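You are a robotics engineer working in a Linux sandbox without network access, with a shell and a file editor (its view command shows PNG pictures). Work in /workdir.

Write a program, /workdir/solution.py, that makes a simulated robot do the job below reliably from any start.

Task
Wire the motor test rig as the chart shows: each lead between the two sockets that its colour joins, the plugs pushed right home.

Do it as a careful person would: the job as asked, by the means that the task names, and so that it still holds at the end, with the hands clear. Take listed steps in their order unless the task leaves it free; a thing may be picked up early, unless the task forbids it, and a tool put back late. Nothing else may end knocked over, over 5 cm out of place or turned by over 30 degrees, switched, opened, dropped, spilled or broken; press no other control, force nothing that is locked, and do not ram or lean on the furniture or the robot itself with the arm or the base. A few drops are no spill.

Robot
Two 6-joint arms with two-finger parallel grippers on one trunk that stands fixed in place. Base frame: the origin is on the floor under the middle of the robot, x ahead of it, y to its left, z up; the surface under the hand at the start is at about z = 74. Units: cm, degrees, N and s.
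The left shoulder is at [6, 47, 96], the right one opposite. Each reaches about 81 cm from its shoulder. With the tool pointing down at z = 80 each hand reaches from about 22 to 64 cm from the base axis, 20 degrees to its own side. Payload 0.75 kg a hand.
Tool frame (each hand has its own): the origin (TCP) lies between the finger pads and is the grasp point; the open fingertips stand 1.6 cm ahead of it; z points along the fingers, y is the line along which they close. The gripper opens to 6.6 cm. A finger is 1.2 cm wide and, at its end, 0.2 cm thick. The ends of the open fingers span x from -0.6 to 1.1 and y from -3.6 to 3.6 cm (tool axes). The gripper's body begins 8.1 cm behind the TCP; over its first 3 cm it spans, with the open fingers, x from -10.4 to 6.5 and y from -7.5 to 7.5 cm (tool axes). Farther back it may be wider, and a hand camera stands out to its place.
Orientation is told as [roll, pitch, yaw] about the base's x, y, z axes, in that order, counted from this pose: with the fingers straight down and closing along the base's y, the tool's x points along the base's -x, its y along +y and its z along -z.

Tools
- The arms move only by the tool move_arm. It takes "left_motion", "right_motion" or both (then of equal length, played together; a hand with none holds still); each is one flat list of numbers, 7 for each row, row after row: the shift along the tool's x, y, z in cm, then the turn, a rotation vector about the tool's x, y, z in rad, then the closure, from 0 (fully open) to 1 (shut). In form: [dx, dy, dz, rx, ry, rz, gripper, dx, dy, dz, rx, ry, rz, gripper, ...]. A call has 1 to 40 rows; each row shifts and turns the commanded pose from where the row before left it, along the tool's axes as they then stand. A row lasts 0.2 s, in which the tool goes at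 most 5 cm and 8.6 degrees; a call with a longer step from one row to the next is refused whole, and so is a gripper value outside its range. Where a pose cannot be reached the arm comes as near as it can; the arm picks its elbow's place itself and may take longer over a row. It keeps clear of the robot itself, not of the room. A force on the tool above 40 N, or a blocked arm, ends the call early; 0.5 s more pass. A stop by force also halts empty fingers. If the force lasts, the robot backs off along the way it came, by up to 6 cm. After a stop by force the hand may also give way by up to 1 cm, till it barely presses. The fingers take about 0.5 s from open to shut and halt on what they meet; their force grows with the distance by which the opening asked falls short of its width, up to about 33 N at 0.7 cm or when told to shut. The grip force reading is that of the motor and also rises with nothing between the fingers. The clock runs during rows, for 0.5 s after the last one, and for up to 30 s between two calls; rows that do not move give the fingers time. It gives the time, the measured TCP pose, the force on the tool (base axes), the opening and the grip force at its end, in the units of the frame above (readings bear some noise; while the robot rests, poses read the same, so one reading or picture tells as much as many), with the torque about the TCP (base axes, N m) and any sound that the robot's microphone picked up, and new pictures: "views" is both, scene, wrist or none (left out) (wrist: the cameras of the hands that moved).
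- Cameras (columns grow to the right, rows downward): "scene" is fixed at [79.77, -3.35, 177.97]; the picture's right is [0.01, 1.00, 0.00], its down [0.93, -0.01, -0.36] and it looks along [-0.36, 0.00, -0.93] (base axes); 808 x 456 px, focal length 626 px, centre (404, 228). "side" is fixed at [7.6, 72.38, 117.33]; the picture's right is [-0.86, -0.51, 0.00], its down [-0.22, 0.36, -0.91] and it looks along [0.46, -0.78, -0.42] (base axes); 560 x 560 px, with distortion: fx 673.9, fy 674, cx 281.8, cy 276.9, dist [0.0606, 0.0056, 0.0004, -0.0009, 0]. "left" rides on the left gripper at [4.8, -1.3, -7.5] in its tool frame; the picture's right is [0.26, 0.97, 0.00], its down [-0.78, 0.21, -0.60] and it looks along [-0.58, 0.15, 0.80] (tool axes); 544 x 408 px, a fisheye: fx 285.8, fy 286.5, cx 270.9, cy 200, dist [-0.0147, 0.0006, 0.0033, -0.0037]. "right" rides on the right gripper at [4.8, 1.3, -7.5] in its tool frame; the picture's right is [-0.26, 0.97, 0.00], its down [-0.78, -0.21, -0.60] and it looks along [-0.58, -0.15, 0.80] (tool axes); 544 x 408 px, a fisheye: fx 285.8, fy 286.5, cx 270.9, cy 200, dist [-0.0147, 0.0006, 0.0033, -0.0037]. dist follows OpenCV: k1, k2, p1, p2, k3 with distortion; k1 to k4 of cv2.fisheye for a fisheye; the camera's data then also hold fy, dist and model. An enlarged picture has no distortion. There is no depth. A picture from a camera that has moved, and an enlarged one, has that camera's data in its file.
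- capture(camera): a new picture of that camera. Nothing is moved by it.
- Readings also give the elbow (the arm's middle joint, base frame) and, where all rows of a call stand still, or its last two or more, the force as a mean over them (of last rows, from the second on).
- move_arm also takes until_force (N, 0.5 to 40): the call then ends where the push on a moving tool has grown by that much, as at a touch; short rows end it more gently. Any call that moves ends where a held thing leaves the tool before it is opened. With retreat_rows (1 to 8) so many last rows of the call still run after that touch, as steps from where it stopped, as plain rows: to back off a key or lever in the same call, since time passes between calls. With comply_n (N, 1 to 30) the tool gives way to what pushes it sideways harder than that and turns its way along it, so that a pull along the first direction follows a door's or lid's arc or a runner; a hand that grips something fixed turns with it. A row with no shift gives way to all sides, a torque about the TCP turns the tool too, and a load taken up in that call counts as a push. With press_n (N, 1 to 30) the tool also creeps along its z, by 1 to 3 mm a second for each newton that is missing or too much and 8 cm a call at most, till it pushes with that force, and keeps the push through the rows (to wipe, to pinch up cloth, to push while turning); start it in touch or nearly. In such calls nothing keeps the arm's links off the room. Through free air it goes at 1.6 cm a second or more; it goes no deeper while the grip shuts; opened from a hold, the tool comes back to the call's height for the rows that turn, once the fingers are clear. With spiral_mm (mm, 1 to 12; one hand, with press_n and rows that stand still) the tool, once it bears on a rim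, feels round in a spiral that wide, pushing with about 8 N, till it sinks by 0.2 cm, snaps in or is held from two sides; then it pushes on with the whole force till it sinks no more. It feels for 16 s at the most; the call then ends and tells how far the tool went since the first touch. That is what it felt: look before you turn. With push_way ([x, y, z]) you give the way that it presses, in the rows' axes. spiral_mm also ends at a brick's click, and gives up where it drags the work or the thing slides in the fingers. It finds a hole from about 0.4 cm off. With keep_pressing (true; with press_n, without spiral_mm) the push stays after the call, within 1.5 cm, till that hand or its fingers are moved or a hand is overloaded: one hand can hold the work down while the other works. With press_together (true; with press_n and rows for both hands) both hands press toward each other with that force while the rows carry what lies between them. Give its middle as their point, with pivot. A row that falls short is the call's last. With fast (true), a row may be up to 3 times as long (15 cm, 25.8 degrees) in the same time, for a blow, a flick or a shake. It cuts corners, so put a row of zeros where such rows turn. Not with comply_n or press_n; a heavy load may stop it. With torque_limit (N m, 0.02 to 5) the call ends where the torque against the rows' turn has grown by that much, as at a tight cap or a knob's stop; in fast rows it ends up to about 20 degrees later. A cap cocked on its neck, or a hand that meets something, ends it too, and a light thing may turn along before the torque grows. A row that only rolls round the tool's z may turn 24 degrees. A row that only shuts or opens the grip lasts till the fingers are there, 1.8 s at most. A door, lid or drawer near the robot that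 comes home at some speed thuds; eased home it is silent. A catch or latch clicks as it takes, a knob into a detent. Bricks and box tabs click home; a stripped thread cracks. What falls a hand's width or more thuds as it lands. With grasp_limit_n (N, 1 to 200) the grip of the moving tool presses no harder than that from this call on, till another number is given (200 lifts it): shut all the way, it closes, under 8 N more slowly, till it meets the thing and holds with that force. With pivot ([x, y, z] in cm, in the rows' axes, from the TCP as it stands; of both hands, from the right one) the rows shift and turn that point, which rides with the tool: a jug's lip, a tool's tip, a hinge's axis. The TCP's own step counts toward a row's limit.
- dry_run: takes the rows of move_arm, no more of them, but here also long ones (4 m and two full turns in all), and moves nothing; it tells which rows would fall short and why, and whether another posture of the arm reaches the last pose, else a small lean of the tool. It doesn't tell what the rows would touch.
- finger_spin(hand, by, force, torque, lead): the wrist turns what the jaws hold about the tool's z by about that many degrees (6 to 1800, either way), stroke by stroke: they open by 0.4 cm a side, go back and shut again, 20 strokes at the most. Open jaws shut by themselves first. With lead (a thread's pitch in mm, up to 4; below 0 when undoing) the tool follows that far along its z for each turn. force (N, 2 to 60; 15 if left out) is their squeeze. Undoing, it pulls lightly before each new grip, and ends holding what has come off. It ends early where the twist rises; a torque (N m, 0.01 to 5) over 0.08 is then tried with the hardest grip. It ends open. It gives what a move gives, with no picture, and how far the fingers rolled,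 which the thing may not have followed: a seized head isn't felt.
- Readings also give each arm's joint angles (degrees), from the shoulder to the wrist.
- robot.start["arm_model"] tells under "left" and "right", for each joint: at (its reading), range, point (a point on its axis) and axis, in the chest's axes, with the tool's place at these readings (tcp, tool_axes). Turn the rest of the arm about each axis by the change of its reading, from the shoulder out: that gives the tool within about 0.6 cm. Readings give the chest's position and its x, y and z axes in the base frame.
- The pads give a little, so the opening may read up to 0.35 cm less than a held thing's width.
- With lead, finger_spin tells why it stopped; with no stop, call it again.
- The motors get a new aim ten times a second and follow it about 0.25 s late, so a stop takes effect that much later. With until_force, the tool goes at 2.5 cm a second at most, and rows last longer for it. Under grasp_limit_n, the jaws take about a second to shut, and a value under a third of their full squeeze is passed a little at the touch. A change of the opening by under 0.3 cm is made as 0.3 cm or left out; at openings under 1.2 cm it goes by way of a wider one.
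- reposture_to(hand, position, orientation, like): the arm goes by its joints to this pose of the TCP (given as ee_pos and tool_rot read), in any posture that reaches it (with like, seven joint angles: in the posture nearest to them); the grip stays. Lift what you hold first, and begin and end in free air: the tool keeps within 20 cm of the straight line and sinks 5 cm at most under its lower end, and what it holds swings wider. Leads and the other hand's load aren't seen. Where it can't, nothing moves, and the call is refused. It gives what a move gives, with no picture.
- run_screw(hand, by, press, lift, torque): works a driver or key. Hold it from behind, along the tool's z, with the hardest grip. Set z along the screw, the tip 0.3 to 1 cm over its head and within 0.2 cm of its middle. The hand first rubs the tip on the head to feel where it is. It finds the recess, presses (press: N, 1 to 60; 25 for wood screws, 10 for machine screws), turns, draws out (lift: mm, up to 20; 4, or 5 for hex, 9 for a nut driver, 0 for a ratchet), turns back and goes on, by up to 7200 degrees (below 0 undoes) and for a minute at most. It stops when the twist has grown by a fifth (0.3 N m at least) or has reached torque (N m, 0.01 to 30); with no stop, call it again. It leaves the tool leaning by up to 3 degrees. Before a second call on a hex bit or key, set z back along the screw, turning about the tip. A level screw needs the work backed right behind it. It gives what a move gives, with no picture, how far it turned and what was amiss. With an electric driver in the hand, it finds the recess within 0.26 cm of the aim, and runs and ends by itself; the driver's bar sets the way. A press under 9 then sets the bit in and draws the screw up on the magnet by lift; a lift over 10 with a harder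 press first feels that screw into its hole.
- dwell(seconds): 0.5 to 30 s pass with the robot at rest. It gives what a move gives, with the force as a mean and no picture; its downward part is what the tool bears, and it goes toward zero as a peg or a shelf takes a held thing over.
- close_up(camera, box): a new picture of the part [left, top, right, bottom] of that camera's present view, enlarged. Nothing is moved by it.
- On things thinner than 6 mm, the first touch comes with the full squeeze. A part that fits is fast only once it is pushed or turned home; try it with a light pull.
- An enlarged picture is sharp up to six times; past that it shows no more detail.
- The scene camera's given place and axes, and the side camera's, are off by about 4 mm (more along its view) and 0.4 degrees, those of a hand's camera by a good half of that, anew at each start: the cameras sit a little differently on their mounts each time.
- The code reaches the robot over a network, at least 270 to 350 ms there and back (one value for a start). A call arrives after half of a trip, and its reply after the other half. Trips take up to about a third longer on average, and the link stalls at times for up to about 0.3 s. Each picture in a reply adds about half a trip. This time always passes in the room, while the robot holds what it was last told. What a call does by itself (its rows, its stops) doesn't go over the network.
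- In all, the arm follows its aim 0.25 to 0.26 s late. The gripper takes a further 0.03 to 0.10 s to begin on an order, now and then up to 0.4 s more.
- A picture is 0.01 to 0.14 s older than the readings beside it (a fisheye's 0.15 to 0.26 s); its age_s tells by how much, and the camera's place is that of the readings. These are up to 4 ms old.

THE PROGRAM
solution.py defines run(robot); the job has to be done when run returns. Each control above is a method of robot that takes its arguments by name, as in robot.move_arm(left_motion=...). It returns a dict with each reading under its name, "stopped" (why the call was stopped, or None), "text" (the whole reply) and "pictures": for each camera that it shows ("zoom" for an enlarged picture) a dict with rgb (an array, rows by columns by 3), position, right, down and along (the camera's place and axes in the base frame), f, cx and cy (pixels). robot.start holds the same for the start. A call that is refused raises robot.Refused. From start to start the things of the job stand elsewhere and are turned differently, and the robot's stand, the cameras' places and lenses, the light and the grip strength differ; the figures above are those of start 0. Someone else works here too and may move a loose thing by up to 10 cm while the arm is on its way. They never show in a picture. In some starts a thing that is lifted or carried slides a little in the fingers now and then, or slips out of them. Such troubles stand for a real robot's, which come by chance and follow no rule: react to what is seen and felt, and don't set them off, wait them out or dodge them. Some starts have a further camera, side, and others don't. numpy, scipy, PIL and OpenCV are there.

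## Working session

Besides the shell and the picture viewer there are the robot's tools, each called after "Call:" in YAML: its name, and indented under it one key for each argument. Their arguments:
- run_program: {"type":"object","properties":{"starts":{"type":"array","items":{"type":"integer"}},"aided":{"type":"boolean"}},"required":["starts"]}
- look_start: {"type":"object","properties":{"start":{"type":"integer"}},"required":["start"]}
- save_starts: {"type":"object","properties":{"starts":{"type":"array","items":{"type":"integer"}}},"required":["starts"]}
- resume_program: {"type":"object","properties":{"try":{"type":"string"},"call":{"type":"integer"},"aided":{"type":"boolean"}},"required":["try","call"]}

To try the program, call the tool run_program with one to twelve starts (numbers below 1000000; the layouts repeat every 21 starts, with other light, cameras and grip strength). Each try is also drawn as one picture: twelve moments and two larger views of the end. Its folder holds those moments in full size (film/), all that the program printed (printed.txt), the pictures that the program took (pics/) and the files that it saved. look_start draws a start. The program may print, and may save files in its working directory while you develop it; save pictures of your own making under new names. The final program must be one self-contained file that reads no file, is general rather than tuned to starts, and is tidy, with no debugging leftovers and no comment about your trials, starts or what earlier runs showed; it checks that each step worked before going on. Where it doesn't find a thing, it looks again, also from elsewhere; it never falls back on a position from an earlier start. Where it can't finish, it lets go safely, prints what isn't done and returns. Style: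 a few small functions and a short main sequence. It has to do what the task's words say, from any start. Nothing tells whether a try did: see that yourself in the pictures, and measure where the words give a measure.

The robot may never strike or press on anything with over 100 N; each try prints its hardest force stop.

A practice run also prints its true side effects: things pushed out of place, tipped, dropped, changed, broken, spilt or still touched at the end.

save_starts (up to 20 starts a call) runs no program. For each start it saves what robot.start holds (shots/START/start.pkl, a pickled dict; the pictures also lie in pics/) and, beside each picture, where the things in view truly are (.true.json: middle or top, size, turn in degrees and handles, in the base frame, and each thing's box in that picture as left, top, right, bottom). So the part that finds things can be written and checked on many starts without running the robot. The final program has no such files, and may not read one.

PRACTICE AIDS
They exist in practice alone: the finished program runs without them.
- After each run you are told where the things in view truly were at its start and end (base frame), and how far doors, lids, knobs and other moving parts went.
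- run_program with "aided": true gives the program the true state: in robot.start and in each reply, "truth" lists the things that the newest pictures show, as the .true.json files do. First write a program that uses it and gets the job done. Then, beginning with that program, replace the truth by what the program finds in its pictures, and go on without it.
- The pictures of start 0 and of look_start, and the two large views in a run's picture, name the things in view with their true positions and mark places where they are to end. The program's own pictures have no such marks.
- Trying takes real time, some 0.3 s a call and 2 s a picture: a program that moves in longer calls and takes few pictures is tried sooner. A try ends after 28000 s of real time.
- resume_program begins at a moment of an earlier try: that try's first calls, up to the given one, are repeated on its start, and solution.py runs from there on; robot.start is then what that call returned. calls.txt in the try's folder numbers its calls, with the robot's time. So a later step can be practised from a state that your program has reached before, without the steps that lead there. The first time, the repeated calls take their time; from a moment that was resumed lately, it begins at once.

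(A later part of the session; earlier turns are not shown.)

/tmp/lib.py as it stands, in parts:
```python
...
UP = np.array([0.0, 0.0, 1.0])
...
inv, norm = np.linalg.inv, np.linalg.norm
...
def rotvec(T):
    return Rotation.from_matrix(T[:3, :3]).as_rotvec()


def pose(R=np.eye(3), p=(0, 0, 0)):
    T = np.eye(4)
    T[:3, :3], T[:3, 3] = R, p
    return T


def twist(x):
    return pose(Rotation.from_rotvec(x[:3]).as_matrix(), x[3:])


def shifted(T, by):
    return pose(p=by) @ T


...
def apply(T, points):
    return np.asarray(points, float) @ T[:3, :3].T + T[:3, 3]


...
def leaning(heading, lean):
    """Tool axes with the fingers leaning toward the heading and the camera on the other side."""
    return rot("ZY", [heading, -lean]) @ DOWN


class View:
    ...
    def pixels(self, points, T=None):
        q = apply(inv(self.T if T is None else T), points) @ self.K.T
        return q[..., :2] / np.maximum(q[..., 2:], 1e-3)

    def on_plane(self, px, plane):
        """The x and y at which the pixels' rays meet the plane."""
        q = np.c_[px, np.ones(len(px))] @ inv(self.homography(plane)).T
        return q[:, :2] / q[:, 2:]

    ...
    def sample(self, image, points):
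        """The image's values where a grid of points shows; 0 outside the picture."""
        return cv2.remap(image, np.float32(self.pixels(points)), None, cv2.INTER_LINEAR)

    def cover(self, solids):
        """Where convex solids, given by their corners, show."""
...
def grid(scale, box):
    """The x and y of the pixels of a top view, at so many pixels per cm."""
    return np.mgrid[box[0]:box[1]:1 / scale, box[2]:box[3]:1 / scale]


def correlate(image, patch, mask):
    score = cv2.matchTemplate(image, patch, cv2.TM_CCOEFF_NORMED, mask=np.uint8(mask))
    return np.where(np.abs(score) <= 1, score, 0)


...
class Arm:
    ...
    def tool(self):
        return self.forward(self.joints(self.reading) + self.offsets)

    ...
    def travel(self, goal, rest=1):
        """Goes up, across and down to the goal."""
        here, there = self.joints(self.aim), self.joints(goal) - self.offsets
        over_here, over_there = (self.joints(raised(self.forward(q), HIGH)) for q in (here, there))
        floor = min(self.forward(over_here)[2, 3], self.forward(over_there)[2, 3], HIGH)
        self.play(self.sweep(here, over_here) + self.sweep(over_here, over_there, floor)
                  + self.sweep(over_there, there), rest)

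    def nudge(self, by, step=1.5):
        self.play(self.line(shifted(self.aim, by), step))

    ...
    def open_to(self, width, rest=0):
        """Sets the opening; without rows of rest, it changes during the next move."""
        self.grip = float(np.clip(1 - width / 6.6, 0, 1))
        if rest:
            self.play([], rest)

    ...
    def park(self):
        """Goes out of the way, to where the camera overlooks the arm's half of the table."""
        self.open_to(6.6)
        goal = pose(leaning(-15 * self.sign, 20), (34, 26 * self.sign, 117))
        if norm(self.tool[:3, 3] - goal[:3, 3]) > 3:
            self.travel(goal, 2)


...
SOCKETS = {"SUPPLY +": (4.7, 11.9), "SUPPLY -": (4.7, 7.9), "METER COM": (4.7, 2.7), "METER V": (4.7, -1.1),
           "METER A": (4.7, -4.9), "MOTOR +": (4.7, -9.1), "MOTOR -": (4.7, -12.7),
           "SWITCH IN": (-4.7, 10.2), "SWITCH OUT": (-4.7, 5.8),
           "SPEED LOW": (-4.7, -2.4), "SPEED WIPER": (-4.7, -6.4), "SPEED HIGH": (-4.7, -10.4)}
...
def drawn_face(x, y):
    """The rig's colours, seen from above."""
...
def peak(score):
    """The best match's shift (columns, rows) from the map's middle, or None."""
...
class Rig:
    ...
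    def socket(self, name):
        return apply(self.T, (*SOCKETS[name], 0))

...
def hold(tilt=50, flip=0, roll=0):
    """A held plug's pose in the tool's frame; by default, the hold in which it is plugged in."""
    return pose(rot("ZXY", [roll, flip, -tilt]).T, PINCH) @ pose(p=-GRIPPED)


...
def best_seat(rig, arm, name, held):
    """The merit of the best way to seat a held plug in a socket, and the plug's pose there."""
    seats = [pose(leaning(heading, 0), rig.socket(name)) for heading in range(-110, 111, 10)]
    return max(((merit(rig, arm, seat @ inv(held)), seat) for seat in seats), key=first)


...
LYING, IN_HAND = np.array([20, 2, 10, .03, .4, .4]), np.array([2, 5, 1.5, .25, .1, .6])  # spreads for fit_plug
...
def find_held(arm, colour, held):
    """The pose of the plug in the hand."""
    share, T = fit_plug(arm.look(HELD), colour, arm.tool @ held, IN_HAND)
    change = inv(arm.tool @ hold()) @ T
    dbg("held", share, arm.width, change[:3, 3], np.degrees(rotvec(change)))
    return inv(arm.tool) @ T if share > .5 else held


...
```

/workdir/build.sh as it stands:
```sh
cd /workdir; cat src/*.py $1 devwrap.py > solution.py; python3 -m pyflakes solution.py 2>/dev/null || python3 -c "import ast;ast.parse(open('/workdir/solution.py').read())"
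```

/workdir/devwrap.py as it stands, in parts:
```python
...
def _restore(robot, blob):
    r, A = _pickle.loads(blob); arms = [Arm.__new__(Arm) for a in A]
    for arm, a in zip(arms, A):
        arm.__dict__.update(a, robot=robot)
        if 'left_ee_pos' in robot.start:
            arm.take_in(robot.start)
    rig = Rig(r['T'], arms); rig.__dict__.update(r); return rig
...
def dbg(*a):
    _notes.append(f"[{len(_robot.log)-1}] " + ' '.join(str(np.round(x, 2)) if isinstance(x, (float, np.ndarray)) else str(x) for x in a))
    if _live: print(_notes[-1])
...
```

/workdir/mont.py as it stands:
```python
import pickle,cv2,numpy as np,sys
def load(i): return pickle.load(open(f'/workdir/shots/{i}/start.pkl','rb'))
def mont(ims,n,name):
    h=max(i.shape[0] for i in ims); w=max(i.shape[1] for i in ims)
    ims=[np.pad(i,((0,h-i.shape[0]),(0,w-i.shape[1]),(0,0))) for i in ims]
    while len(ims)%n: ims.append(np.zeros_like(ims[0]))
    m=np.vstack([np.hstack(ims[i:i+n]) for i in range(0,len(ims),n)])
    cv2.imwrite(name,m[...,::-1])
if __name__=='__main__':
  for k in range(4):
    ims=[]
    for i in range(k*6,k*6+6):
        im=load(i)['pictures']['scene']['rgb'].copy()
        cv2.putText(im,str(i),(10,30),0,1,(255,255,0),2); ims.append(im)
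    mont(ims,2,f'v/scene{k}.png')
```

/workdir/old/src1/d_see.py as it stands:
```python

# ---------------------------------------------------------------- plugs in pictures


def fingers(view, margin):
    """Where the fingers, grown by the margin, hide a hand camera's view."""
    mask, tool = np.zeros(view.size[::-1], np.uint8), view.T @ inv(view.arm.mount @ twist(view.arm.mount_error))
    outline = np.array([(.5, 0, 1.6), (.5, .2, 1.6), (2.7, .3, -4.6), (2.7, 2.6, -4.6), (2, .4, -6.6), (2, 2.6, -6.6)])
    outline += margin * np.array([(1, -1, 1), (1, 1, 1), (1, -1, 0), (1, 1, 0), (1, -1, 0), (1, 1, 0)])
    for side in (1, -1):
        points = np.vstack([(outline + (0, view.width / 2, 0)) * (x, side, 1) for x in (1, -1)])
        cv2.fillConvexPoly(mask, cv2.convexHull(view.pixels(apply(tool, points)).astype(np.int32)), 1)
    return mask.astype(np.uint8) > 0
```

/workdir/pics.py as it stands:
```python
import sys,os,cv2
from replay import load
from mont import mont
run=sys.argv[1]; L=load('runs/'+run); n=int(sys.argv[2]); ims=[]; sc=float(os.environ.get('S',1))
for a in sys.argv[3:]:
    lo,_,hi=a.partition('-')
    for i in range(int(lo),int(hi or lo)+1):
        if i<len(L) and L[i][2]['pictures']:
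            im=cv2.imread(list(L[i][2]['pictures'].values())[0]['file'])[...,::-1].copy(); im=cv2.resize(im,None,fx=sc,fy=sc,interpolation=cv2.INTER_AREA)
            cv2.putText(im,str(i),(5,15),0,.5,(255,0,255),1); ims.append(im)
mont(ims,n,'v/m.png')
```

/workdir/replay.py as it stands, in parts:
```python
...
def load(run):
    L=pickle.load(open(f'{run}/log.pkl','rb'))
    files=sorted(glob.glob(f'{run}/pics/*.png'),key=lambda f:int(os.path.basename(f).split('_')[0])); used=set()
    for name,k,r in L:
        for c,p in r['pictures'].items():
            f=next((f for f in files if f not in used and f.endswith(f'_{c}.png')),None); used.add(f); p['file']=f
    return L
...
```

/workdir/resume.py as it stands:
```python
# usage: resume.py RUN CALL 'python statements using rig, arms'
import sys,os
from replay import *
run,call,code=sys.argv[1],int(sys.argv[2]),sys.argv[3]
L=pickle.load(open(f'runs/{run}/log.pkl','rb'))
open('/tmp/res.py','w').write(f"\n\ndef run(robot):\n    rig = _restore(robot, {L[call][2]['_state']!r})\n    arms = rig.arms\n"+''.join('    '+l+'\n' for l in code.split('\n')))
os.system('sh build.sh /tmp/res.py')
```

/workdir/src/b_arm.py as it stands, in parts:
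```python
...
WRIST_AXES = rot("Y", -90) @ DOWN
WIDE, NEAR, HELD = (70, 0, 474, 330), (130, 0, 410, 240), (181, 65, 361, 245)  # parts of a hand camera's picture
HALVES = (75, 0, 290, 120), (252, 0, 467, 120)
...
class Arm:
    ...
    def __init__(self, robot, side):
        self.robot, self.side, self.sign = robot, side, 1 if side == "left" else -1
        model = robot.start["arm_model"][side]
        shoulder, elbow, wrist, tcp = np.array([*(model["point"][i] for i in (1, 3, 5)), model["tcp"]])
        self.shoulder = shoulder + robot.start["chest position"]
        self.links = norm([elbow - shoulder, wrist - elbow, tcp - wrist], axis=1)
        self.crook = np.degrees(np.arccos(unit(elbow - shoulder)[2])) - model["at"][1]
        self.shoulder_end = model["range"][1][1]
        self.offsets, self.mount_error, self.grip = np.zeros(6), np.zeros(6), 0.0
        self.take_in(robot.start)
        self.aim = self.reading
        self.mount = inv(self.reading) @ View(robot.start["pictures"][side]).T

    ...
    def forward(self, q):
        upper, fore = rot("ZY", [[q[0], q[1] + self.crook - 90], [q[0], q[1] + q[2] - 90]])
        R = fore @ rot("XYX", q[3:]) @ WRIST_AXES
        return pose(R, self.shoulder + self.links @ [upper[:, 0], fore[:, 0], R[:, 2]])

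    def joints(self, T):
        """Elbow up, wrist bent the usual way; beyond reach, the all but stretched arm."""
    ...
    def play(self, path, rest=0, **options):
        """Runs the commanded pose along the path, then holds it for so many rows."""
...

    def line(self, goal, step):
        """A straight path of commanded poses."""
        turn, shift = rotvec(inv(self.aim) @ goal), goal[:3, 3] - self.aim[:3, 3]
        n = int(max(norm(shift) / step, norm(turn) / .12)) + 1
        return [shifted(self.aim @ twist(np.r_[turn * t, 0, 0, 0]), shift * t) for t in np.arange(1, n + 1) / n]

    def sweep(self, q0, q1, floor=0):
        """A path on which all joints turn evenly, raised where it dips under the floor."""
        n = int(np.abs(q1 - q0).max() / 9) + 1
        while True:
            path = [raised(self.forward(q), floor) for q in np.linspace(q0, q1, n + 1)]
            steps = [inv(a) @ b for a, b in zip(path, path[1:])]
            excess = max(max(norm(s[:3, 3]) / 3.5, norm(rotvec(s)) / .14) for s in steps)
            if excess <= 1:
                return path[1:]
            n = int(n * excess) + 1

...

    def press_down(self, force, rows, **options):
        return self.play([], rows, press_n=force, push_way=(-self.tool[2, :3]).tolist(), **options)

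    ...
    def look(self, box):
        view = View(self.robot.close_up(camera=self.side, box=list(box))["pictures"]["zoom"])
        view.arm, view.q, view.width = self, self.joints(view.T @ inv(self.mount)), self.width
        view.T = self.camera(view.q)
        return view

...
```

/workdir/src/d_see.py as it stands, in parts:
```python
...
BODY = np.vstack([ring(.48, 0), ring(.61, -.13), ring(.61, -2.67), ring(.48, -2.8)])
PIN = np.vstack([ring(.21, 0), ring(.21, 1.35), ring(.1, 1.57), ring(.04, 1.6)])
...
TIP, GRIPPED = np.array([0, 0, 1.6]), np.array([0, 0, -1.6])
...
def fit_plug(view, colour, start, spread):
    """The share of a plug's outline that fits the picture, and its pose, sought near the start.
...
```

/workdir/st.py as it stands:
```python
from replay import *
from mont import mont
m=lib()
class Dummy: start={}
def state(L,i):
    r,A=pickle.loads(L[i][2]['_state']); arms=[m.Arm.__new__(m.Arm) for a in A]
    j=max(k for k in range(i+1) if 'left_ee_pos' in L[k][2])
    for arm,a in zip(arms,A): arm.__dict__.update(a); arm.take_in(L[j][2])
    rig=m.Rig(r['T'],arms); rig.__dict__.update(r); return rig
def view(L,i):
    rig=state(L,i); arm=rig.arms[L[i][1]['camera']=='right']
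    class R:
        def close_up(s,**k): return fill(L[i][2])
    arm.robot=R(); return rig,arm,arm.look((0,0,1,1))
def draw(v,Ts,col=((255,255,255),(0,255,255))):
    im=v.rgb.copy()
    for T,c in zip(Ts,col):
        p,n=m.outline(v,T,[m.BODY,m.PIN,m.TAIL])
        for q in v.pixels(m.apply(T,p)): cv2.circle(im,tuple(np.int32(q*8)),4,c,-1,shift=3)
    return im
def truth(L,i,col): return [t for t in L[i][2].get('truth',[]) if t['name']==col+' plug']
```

```bash
cd /workdir; python3 - <<'E'
import re
p='src/d_see.py'; s=open(p).read()
s+='''

def way_to_socket(rig, view, name, plug):
    """The shift that takes a plug's tip from where it stands on the rig to a socket's middle, or None."""
    near, far = (grid(40, (-reach, reach + .01) * 2) for reach in (1.2, 2.2))
    middle = np.reshape(SOCKETS[name], (2, 1, 1))
    points = apply(rig.T, np.dstack([*(middle + near), 0 * near[0]]))
    bare = ~view.cover(apply(plug, part * (1.2, 1.2, 1)) for part in (BODY, PIN))
    score = correlate(cv2.blur(drawn_face(*(middle + far)), (3, 3)), view.sample(view.rgb, points),
                      (view.sample(np.float32(bare), points) > .99) & (norm(near, axis=0) < 1.2))
    dbg("socket", score.max())
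    shift = peak(score)
    if shift is not None:
        tip = view.on_plane(view.pixels(apply(plug, [TIP])), rig.T)[0]
        return rig.T[:3, :2] @ (SOCKETS[name] - shift[::-1] / 40 - tip)
'''
open(p,'w').write(s)
E
cat > t_touch.py <<'E'
from st import *
L=load('runs/015_start9'); ims=[]; m.dbg=lambda *a:print('   ',*a,end=' ')
held=m.hold()
for i in (1,8,11,14,17,20,23):
    rig,arm,v=view(L,i); sh,T=m.fit_plug(v,'yellow',arm.tool@held,m.IN_HAND)
    if i==1: held=m.inv(arm.tool)@T; continue
    R=m.leaning(np.degrees(np.arctan2(arm.tool[1,2],arm.tool[0,2])),0)
    for P in (arm.tool@held,T):
        w=m.way_to_socket(rig,v,'SWITCH OUT',P); tip=m.apply(P,m.TIP)
        print(i,round(sh,2),'way',R.T@w,'socket err',R.T@(tip+w-rig.socket('SWITCH OUT')),'pitch',np.degrees(m.rotvec(m.inv(arm.tool@held)@P)))
    im=draw(v,[arm.tool@held,T]); ims.append(cv2.resize(im[:200,220:420],None,fx=2,fy=2))
mont(ims,3,'v/m.png')
E
python3 t_touch.py
```

```text
    socket 0.87972814 8 0.82 way [ 0.14 -0.13  0.  ] socket err [ 0.1  -0.11 -0.08] pitch [-0.  0.  0.]
    socket 0.8802018 8 0.82 way [ 0.19 -0.15  0.  ] socket err [ 0.09 -0.11 -0.07] pitch [-0.26 -1.15  0.02]
    socket 0.88130695 11 0.78 way [ 0.28 -0.08  0.  ] socket err [ 0.06 -0.12 -0.06] pitch [ 0. -0.  0.]
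    socket 0.8817273 11 0.78 way [ 0.28 -0.08  0.  ] socket err [ 0.04 -0.12 -0.06] pitch [-0.08  0.12  0.13]
    socket 0.8735743 14 0.77 way [ 0.37 -0.03  0.  ] socket err [ 0.04 -0.12 -0.05] pitch [ 0.  0. -0.]
    socket 0.8752476 14 0.77 way [ 0.38 -0.05  0.  ] socket err [ 0.03 -0.12 -0.05] pitch [-0.23 -0.23  0.12]
    socket 0.87701064 17 0.78 way [ 0.32 -0.02  0.  ] socket err [-0.01 -0.12 -0.05] pitch [0. 0. 0.]
    socket 0.8742284 17 0.78 way [ 0.38 -0.05  0.  ] socket err [ 0.01 -0.13 -0.06] pitch [-0.21  0.13  0.22]
    socket 0.85342664 20 0.78 way [ 0.17 -0.01  0.  ] socket err [ 0.02 -0.14 -0.04] pitch [-0. -0.  0.]
    socket 0.8501474 20 0.78 way [ 0.3  -0.04  0.  ] socket err [-0.01 -0.13 -0.03] pitch [-0.15 -1.03  0.27]
    socket 0.84585536 23 0.78 way [ 0.01 -0.02  0.  ] socket err [-0.04 -0.14 -0.01] pitch [-0.  0. -0.]
    socket 0.8445514 23 0.78 way [ 0.31 -0.04  0.  ] socket err [-0.02 -0.14 -0.02] pitch [-0.29 -2.7   0.33]
```

View /workdir/v/m.png

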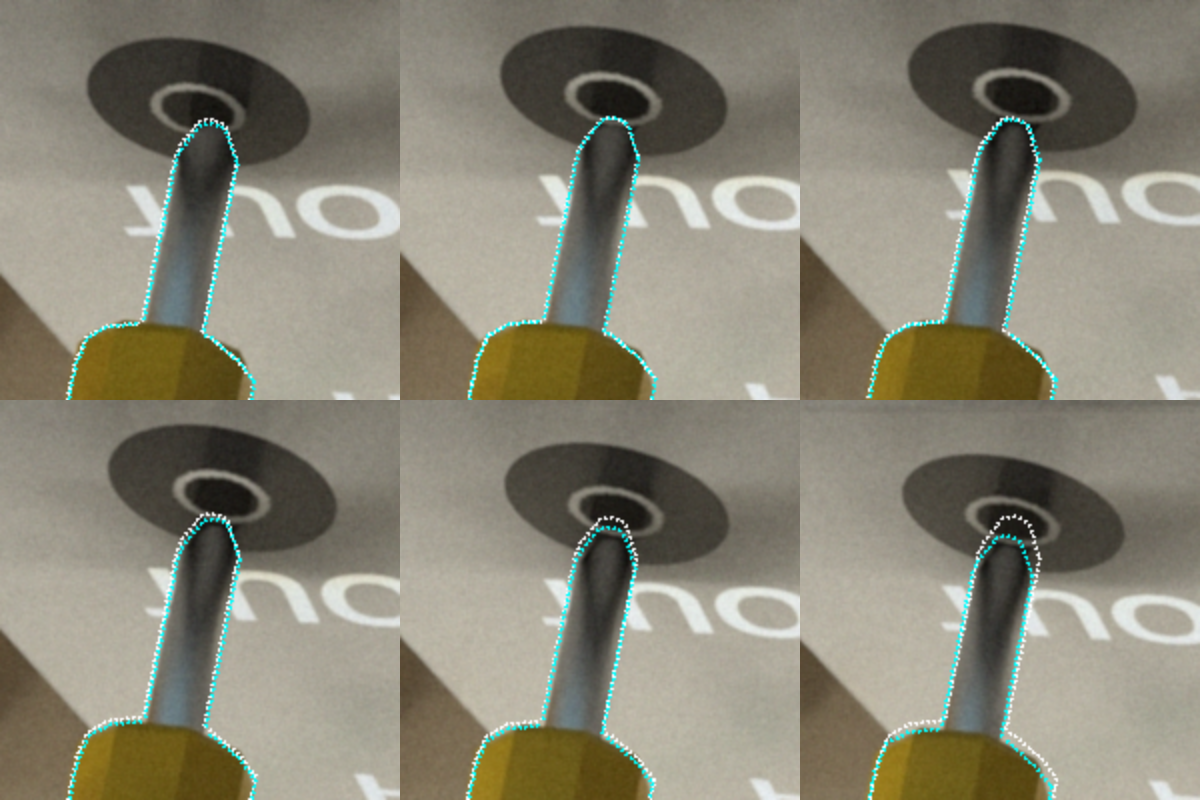

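```bash
cd /workdir; python3 - <<'E'
p='src/b_arm.py'; s=open(p).read()
old=s[s.index('    def line(self'):s.index('    def sweep')]
s=s.replace(old,'''    def line(self, goal, step, start=None):
        """A straight path of commanded poses."""
        start = self.aim if start is None else start
        turn, shift = rotvec(inv(start) @ goal), goal[:3, 3] - start[:3, 3]
        n = int(max(norm(shift) / step, norm(turn) / .12)) + 1
        return [shifted(start @ twist(np.r_[turn * t, 0, 0, 0]), shift * t) for t in np.arange(1, n + 1) / n]

''')
s=s.replace('''    def press_down(self''','''    def aim_for(self, goal, force=0):
        """The command under which the sinking tool is at the goal and pushes straight down with the force."""
        q = self.joints(goal) - self.offsets
        levers = np.degrees([(self.forward(q + turn) - self.forward(q))[2, 3] for turn in np.eye(6)])
        return self.forward(q + self.lag - force * levers / STIFFNESS)

    def hover(self, goal, within, point):
        """Comes down to the goal, and again with the joints' lag allowed for, till the tool's point is there."""
        for attempt in range(5):
            over = shifted(self.aim_for(goal), 3 * UP)
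            self.play(self.line(over, 1.5) + self.line(self.aim_for(goal), .7, over))
            self.lag = self.joints(self.aim) - self.joints(self.reading)
            miss = apply(goal, point) - apply(self.tool, point)
            dbg("hover", attempt, miss, self.lag)
            if norm(miss * (1, 1, .4)) < within:
                break

    def bear(self, goal, force):
        """Goes on down from a hover."""
        return self.play(self.line(self.aim_for(goal, force), .3))

    def press_down(self''')
s=s.replace("self.offsets, self.mount_error, self.grip = np.zeros(6), np.zeros(6), 0.0","self.offsets, self.mount_error, self.lag, self.grip = np.zeros(6), np.zeros(6), np.zeros(6), 0.0")
s=s.replace("WIDE, NEAR, HELD = (70, 0, 474, 330), (130, 0, 410, 240), (181, 65, 361, 245)","STIFFNESS = np.array([550, 550, 550, 200, 200, 200])  # of the joints, in N cm per degree\nWIDE, NEAR, HELD = (70, 0, 474, 330), (130, 0, 410, 240), (171, 40, 371, 240)")
open(p,'w').write(s)
p='devwrap.py'; s=open(p).read()
s=s.replace("arm.__dict__.update(a, robot=robot)","arm.lag = np.zeros(6); arm.__dict__.update(a, robot=robot)")
open(p,'w').write(s)
E
cat > /tmp/e.txt <<'E'
arm=arms[0]; colour='yellow'; name='SWITCH OUT'
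def tr(r):
    t=max([t for t in r['truth'] if t['name']==colour+' plug'],key=lambda t:t['centre'][2]); return np.array(t['centre']),t['tilt']
def show(what,r): print(what,'tip',R.T@(apply(arm.tool,tip)-home[:3,3]),'dq',arm.joints(arm.aim)-arm.joints(arm.reading),'F',r['left_wrist_force'],*tr(r),'snap' in r['text'])
held=find_held(arm,colour,hold())
room,home=best_seat(rig,arm,name,held)
tool,tip=home@inv(held),apply(held,TIP); R=home[:3,:3]
side=shifted(tool,1.6*UP+.55*R[:,1])
arm.hover(shifted(side,.5*UP),.0,tip)
show('touch',arm.bear(shifted(side,-.3*UP),2))
v=arm.look(HELD); sh,P=fit_plug(v,colour,arm.tool@held,IN_HAND); way=way_to_socket(rig,v,name,P)
held=inv(arm.tool)@P; tip=apply(held,TIP); home=pose(R,apply(P,TIP)+way); print(sh,R.T@way,R.T@(home[:3,3]-rig.socket(name)))
tool=home@inv(held)
arm.hover(shifted(tool,1.9*UP),.07,tip)
for depth,force in ((.4,2),(.5,8),(.7,14),(1.1,19),(1.6,23),(1.6,28)):
    r=arm.bear(shifted(tool,(1.6-depth)*UP),force); show((depth,force),r)
    arm.look(HELD)
E
python3 resume.py 013_start9 61 "$(cat /tmp/e.txt)"
```

```text
(no output)
```

Call:
resume_program:
  try: "013_start9"
  call: 61
  aided: true

```text
start 9: the program ran to its end; ended at 163 s after 25 calls; force stops 0; side effects: rig yellow a is still touched; picture: runs/016_start9/film.png
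truly, at the start (base frame, cm): red lead middle [60.7, 28.1, 74.2]; red plug middle [49.7, 30.5, 74.6], turned -91.0 degrees; red plug middle [49.6, 26.3, 74.6], turned -91.0 degrees; yellow lead middle [53.9, 15.6, 74.2]; yellow plug middle [42.7, 16.5, 74.6], turned -84.0 degrees; yellow plug middle [43.2, 12.3, 74.6], turned -84.0 degrees; green lead middle [58.8, 7.9, 74.2]; green plug middle [47.6, 8.4, 74.6], turned -82.0 degrees; green plug middle [48.2, 4.2, 74.6], turned -82.0 degrees; blue lead middle [62.4, -36.4, 74.3]; blue plug middle [53.9, -32.9, 74.6], turned -90.0 degrees; blue plug middle [53.9, -37.1, 74.6], turned -90.0 degrees; black lead middle [53.3, -48.7, 74.2]; black plug middle [42.3, -46.7, 74.6], turned -90.0 degrees; black plug middle [42.3, -50.8, 74.6], turned -90.0 degrees
truly, at the end (base frame, cm): red lead middle [60.7, 28.1, 74.2]; red plug middle [49.7, 30.5, 74.6], turned -91.0 degrees; red plug middle [49.6, 26.3, 74.6], turned -91.0 degrees; yellow lead middle [49.7, -5.7, 80.6]; yellow plug middle [44.7, -9.5, 79.6], turned -121.0 degrees; yellow plug middle [41.6, 4.7, 75.0], turned -102.0 degrees; green lead middle [58.8, 7.9, 74.2]; green plug middle [47.6, 8.4, 74.6], turned -82.0 degrees; green plug middle [48.2, 4.2, 74.6], turned -82.0 degrees; blue lead middle [62.4, -36.4, 74.3]; blue plug middle [53.9, -32.9, 74.6], turned -90.0 degrees; blue plug middle [53.9, -37.1, 74.6], turned -90.0 degrees; black lead middle [53.3, -48.7, 74.2]; black plug middle [42.3, -46.7, 74.6], turned -90.0 degrees; black plug middle [42.3, -50.8, 74.6], turned -90.0 degrees; wiring chart middle [76.6, -20.6, 87.3], turned -93.0 degrees
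touch tip [-0.31  0.65  0.03] dq [ 0.01  0.8   0.22 -1.68 -0.49  0.97] F [0.2, 1.5, 7.0] [45.3 -8.9 80.8] 1 False
0.7771084337349398 [ 0.25 -0.76  0.  ] [-0.07 -0.1   0.02]
(0.4, 2) tip [ 0.06 -0.    0.44] dq [ 0.28  0.77 -0.11 -1.49 -0.4   0.96] F [-3.4, 4.4, 6.8] [44.7 -9.5 80.4] 2 False
(0.5, 8) tip [ 0.1  -0.02  0.91] dq [ 0.27  1.04  0.71 -1.06 -0.34  0.14] F [-3.8, 6.2, 9.9] [44.7 -9.5 79.9] 3 False
(0.7, 14) tip [ 0.07 -0.06  1.01] dq [ 0.38  1.74  1.37 -1.41 -0.53  0.06] F [-6.5, 9.7, 17.4] [44.7 -9.5 79.9] 3 False
(1.1, 19) tip [ 0.07 -0.08  1.09] dq [ 0.37  2.84  1.22 -2.03 -0.15  0.65] F [-4.2, 9.0, 21.7] [44.7 -9.5 79.8] 3 False
(1.6, 23) tip [ 0.05 -0.08  1.21] dq [ 0.42  3.82  1.06 -2.91  0.02  1.13] F [-6.2, 10.5, 27.3] [44.7 -9.5 79.7] 3 False
(1.6, 28) tip [ 0.03 -0.09  1.27] dq [ 0.39  4.28  1.72 -2.46  0.03  0.29] F [-9.3, 14.5, 33.2] [44.7 -9.5 79.6] 3 False
```

```bash
cd /workdir; cat runs/016_start9/notes.txt; S=.5 python3 pics.py 016_start9 4 2-40
```

```text
[1] held 0.85 1.03 [-0.04 -0.04  0.07] [ 0.25 -0.05  0.43]
[2] hover 0 [ 0.07  0.   -0.44] [ 0.22  0.42 -0.03 -0.05 -0.63 -0.21]
[3] hover 1 [0.04 0.2  0.07] [ 0.44  0.    0.56 -0.31 -0.96  0.03]
[4] hover 2 [ 0.01  0.04 -0.44] [ 0.56  0.57 -0.07 -1.75 -0.82  1.48]
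[5] hover 3 [ 0.02 -0.28  0.46] [ 0.29  0.53 -0.57 -1.11 -0.36  0.87]
[6] hover 4 [-0.21  0.   -0.27] [ 0.11  0.56 -0.03 -0.15 -0.66  0.01]
[8] socket 0.8192234
[9] hover 0 [ 0.09 -0.05  0.28] [ 0.25  0.4  -0.38 -1.22 -0.53  0.85]
[10] hover 1 [0.18 0.06 0.18] [ 0.33  0.22 -0.17 -0.39 -0.6   0.03]
[11] hover 2 [-0.07  0.07 -0.08] [ 0.31  0.1   0.25 -0.01 -0.81 -0.3 ]
[12] hover 3 [-0.22  0.15 -0.46] [ 0.29  0.31  0.32 -1.09 -0.7   0.99]
[13] hover 4 [ 0.03 -0.1   0.04] [ 0.28  0.43  0.06 -1.16 -0.72  1.1 ]
```

View /workdir/v/m.png

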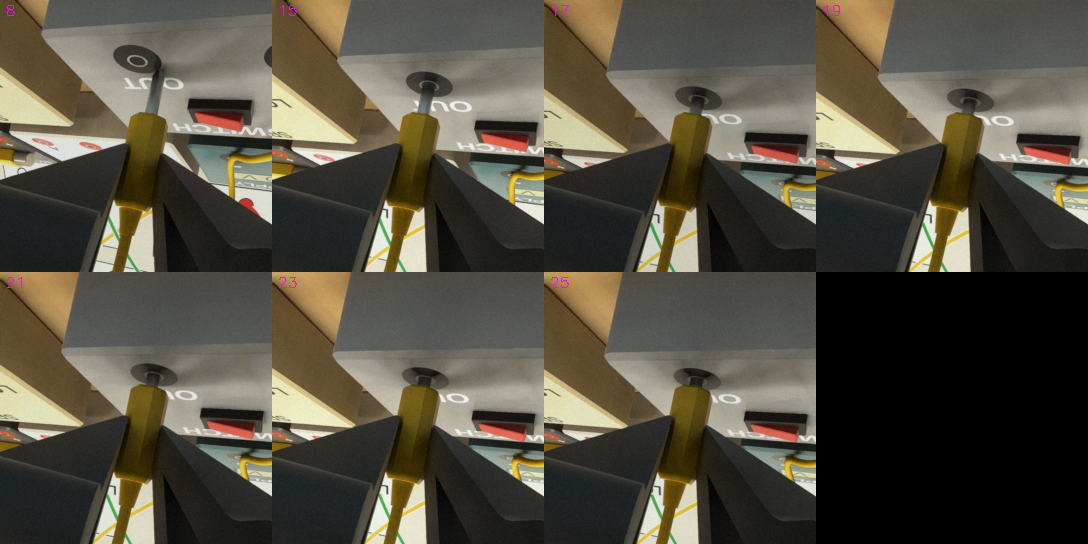

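```bash
cd /workdir; grep -l "snap" runs/*/calls.txt runs/*/notes.txt | head; grep -h -B1 -A1 "pressed.*True" runs/01[123]*/notes.txt | cut -c1-260; python3 - <<'E'
from st import *
L=load('runs/016_start9')
for i in range(13,len(L)):
    if L[i][0]=='move_arm': print(i,[l for l in L[i][2]['text'].split('\n') if l[:4] not in ('left','righ','ches')],L[i][2]['left_wrist_torque'],L[i][2]['left_joint angles'],L[i][2]['left_gripper_width'],L[i][2]['left_grip_force'])
E
```

```text
runs/009_start0/notes.txt
runs/011_start3/notes.txt
runs/012_start0/notes.txt
runs/012_start19/notes.txt
runs/012_start9/notes.txt
runs/013_start0/notes.txt
runs/013_start19/notes.txt
runs/013_start9/notes.txt
[110] right ['press_n', 'push_way', 'spiral_mm'] stopped in row 2 (right hand): it sank and bears again, or is held from two sides; the commanded pose is now the measured one ['t: 250.3', 'the right tool went since the first touch: [-0.21, 0.04, -1.15]', 'hear
[110] pressed [0.07 0.01 0.15] 1.09 True
[118] plugs yellow 1.22(44.0,16.1,74.5)@-75 0.72(45.7,10.2,74.5)@105 0.61(48.5,5.9,74.5)@120
13 ['t: 149.8'] [0.12, 0.08, 0.15] [63.0, 53.1, 0.0, 62.8, -51.8, 30.5, 68.4] 1.03 30.0
14 ['t: 151.5'] [0.23, 0.09, 0.19] [63.0, 53.8, 0.0, 62.9, -52.9, 29.8, 69.2] 1.03 29.8
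16 ['t: 153.7'] [0.09, -0.08, 0.02] [63.0, 54.4, 0.0, 62.5, -52.5, 29.8, 68.7] 1.03 30.2
18 ['t: 156.0'] [-0.05, -0.08, -0.12] [63.1, 54.6, 0.0, 62.3, -52.9, 30.0, 68.9] 1.03 30.1
20 ['t: 158.3'] [-0.19, -0.14, -0.09] [63.1, 54.6, 0.0, 62.8, -54.0, 29.5, 70.2] 1.03 29.8
22 ['t: 160.6'] [0.17, -0.31, 0.14] [63.2, 54.7, 0.0, 63.0, -55.2, 29.2, 71.3] 1.03 30.2
24 ['t: 162.8'] [-0.03, -0.15, -0.02] [63.2, 54.8, 0.0, 62.8, -54.8, 29.3, 70.7] 1.03 29.9
```

```bash
cd /workdir; tail -8 runs/016_start9/calls.txt | cut -c1-150; cat > /tmp/e.txt <<'E'
arm=arms[0]; colour='yellow'; name='SWITCH OUT'
def tr(r):
    t=max([t for t in r['truth'] if t['name']==colour+' plug'],key=lambda t:t['centre'][2]); return np.array(t['centre']),t['tilt']
T0=arm.tool
def show(what,r): print(what,'moved',(arm.tool-T0)[:3,3],'dq',arm.joints(arm.aim)-arm.joints(arm.reading),'F',r['left_wrist_force'],r['left_wrist_torque'],*tr(r),'snap' in r['text'])
for i in range(7):
    r=arm.play(arm.line(shifted(arm.aim,(-.17,.25,0)),.3)); show(i,r)
arm.look(HELD)
E
python3 resume.py 016_start9 25 "$(cat /tmp/e.txt)"
```

```text
79 156.0 s move_arm
80 156.4 s close_up
81 158.3 s move_arm
82 158.7 s close_up
83 160.6 s move_arm
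84 160.9 s close_up
85 162.8 s move_arm
86 163.1 s close_up
```

Call:
resume_program:
  try: "016_start9"
  call: 86
  aided: true

```text
start 9: the program ran to its end; ended at 170 s after 5 calls; force stops 0; side effects: none; picture: runs/017_start9/film.png
truly, at the start (base frame, cm): red lead middle [60.7, 28.1, 74.2]; red plug middle [49.7, 30.5, 74.6], turned -91.0 degrees; red plug middle [49.6, 26.3, 74.6], turned -91.0 degrees; yellow lead middle [53.9, 15.6, 74.2]; yellow plug middle [42.7, 16.5, 74.6], turned -84.0 degrees; yellow plug middle [43.2, 12.3, 74.6], turned -84.0 degrees; green lead middle [58.8, 7.9, 74.2]; green plug middle [47.6, 8.4, 74.6], turned -82.0 degrees; green plug middle [48.2, 4.2, 74.6], turned -82.0 degrees; blue lead middle [62.4, -36.4, 74.3]; blue plug middle [53.9, -32.9, 74.6], turned -90.0 degrees; blue plug middle [53.9, -37.1, 74.6], turned -90.0 degrees; black lead middle [53.3, -48.7, 74.2]; black plug middle [42.3, -46.7, 74.6], turned -90.0 degrees; black plug middle [42.3, -50.8, 74.6], turned -90.0 degrees
truly, at the end (base frame, cm): red lead middle [60.7, 28.1, 74.2]; red plug middle [49.7, 30.5, 74.6], turned -91.0 degrees; red plug middle [49.6, 26.3, 74.6], turned -91.0 degrees; yellow lead middle [49.7, -5.3, 80.5]; yellow plug middle [44.6, -9.4, 79.3], turned -110.0 degrees; yellow plug middle [41.7, 4.6, 75.0], turned -116.0 degrees; green lead middle [58.8, 7.9, 74.2]; green plug middle [47.6, 8.4, 74.6], turned -82.0 degrees; green plug middle [48.2, 4.2, 74.6], turned -82.0 degrees; blue lead middle [62.4, -36.4, 74.3]; blue plug middle [53.9, -32.9, 74.6], turned -90.0 degrees; blue plug middle [53.9, -37.1, 74.6], turned -90.0 degrees; black lead middle [53.3, -48.7, 74.2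]; black plug middle [42.3, -46.7, 74.6], turned -90.0 degrees; black plug middle [42.3, -50.8, 74.6], turned -90.0 degrees; wiring chart middle [76.6, -20.6, 87.3], turned -93.0 degrees
0 moved [ 0.   -0.   -0.05] dq [ 0.42  3.67  2.76 -2.5  -0.24  0.26] F [-1.2, -3.1, 29.5] [0.08, -0.18, 0.24] [44.7 -9.5 79.6] 3 False
1 moved [-0.11  0.13 -0.55] dq [ 0.27  3.06  3.   -2.7   0.49  0.95] F [7.5, -15.8, 22.5] [-0.12, -0.16, 0.17] [44.6 -9.4 79.2] 0 True
2 moved [-0.19  0.23 -0.54] dq [ 0.2   2.89  3.3  -2.81  0.71  1.02] F [11.0, -20.5, 19.6] [-0.24, -0.17, 0.14] [44.6 -9.4 79.3] 2 False
3 moved [-0.34  0.31 -0.58] dq [ 0.21  2.69  3.57 -3.05  0.92  1.36] F [15.0, -25.0, 17.0] [-0.27, -0.19, 0.08] [44.5 -9.3 79.3] 4 False
EXC ine 210, in play
    raise Setback(reply["stopped"] or "the arm fell short")
<run_path>.Setback: stopped in row 2 (left hand): the held thing left the tool; the commanded pose is now the measured one
```

```bash
cd /workdir; cat > /tmp/e.txt <<'E'
rng=np.random.default_rng(0); tip=apply(hold(),TIP)
for arm,names in ((arms[0],('SUPPLY +','METER COM','SWITCH IN')),(arms[1],('MOTOR -','METER A','SPEED LOW'))):
  arm.open_to(1.1)
  for name in names:
    room,home=best_seat(rig,arm,name,hold()); base=shifted(home@inv(hold()),7*UP)
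    arm.travel(shifted(base,4*UP))
    for gain,slack,step in ((1,0,.35),(.6,0,.35),(.8,1,.35),(1,0,.2)):
      out=[]
      for rep in range(2):
        goal=shifted(base,(*rng.uniform(-.5,.5,2),0)); arm.nudge(2*UP)
        arm.play(arm.line(shifted(arm.aim@inv(arm.tool)@goal,1.5*UP),1.5)); arm.play(arm.line(shifted(arm.aim@inv(arm.tool)@goal,1.2*UP),1.5))
        tr=[]
        for i in range(20):
          miss=apply(goal,tip)-apply(arm.tool,tip); h=-miss[2]; off=norm(miss[:2]); tr.append((h,off))
          if h<0: break
          down=step if off<.08+.25*max(h-.3,0) else 0
          new=shifted(arm.aim,(*(gain*miss[:2]),-down))
          if slack:
            q=arm.joints(arm.aim); e=arm.joints(new)-q; lag=q-arm.joints(arm.reading)
            new=arm.forward(q+e-lag*(lag*e<0)*(abs(e)>.05)*np.array([1,0,1,0,0,0]))
          arm.play(arm.line(new,.3))
        out.append(f"{i} calls {off:.2f} h{h:.2f}"); dbg(name,gain,slack,step,np.array(tr).T)
      print(arm.side,name,gain,slack,step,*out,sep=' | ')
  arm.park()
E
python3 resume.py 013_start9 35 "$(cat /tmp/e.txt)"
```

```text
(no output)
```

Call:
resume_program:
  try: "013_start9"
  call: 35

```text
start 9: the program ran to its end; ended at 237 s after 132 calls; force stops 0; side effects: none; picture: runs/018_start9/film.png
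truly, at the start (base frame, cm): red lead middle [60.7, 28.1, 74.2]; red plug middle [49.7, 30.5, 74.6], turned -91.0 degrees; red plug middle [49.6, 26.3, 74.6], turned -91.0 degrees; yellow lead middle [53.9, 15.6, 74.2]; yellow plug middle [42.7, 16.5, 74.6], turned -84.0 degrees; yellow plug middle [43.2, 12.3, 74.6], turned -84.0 degrees; green lead middle [58.8, 7.9, 74.2]; green plug middle [47.6, 8.4, 74.6], turned -82.0 degrees; green plug middle [48.2, 4.2, 74.6], turned -82.0 degrees; blue lead middle [62.4, -36.4, 74.3]; blue plug middle [53.9, -32.9, 74.6], turned -90.0 degrees; blue plug middle [53.9, -37.1, 74.6], turned -90.0 degrees; black lead middle [53.3, -48.7, 74.2]; black plug middle [42.3, -46.7, 74.6], turned -90.0 degrees; black plug middle [42.3, -50.8, 74.6], turned -90.0 degrees
truly, at the end (base frame, cm): red lead middle [60.7, 28.1, 74.2]; red plug middle [49.7, 30.5, 74.6], turned -91.0 degrees; red plug middle [49.6, 26.3, 74.6], turned -91.0 degrees; yellow lead middle [53.9, 15.6, 74.2]; yellow plug middle [42.7, 16.5, 74.6], turned -84.0 degrees; yellow plug middle [43.2, 12.3, 74.6], turned -84.0 degrees; green lead middle [58.8, 7.9, 74.2]; green plug middle [47.6, 8.4, 74.6], turned -82.0 degrees; green plug middle [48.2, 4.2, 74.6], turned -82.0 degrees; blue lead middle [62.4, -36.4, 74.3]; blue plug middle [53.9, -32.9, 74.6], turned -90.0 degrees; blue plug middle [53.9, -37.1, 74.6], turned -90.0 degrees; black lead middle [53.3, -48.7, 74.2]; black plug middle [42.3, -46.7, 74.6], turned -90.0 degrees; black plug middle [42.3, -50.8, 74.6], turned -90.0 degrees
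left | SUPPLY + | 1 | 0 | 0.35 | 7 calls 0.04 h-0.01 | 11 calls 0.16 h-0.40
left | SUPPLY + | 0.6 | 0 | 0.35 | 11 calls 0.06 h-0.02 | 15 calls 0.01 h-0.22
left | SUPPLY + | 0.8 | 1 | 0.35 | 15 calls 0.12 h-0.00 | 19 calls 0.08 h0.62
left | SUPPLY + | 1 | 0 | 0.2 | 7 calls 0.17 h-0.11 | 18 calls 0.15 h-0.23
EXC ~~^^^^^^^^^^^^^^^^^^^^^^^^^^^^^^^^^^^^^^^^^^^^^^^^^^^^^^^^^^
  File "solution.py", line 210, in play
    raise Setback(reply["stopped"] or "the arm fell short")
<run_path>.Setback: the arm fell short
```

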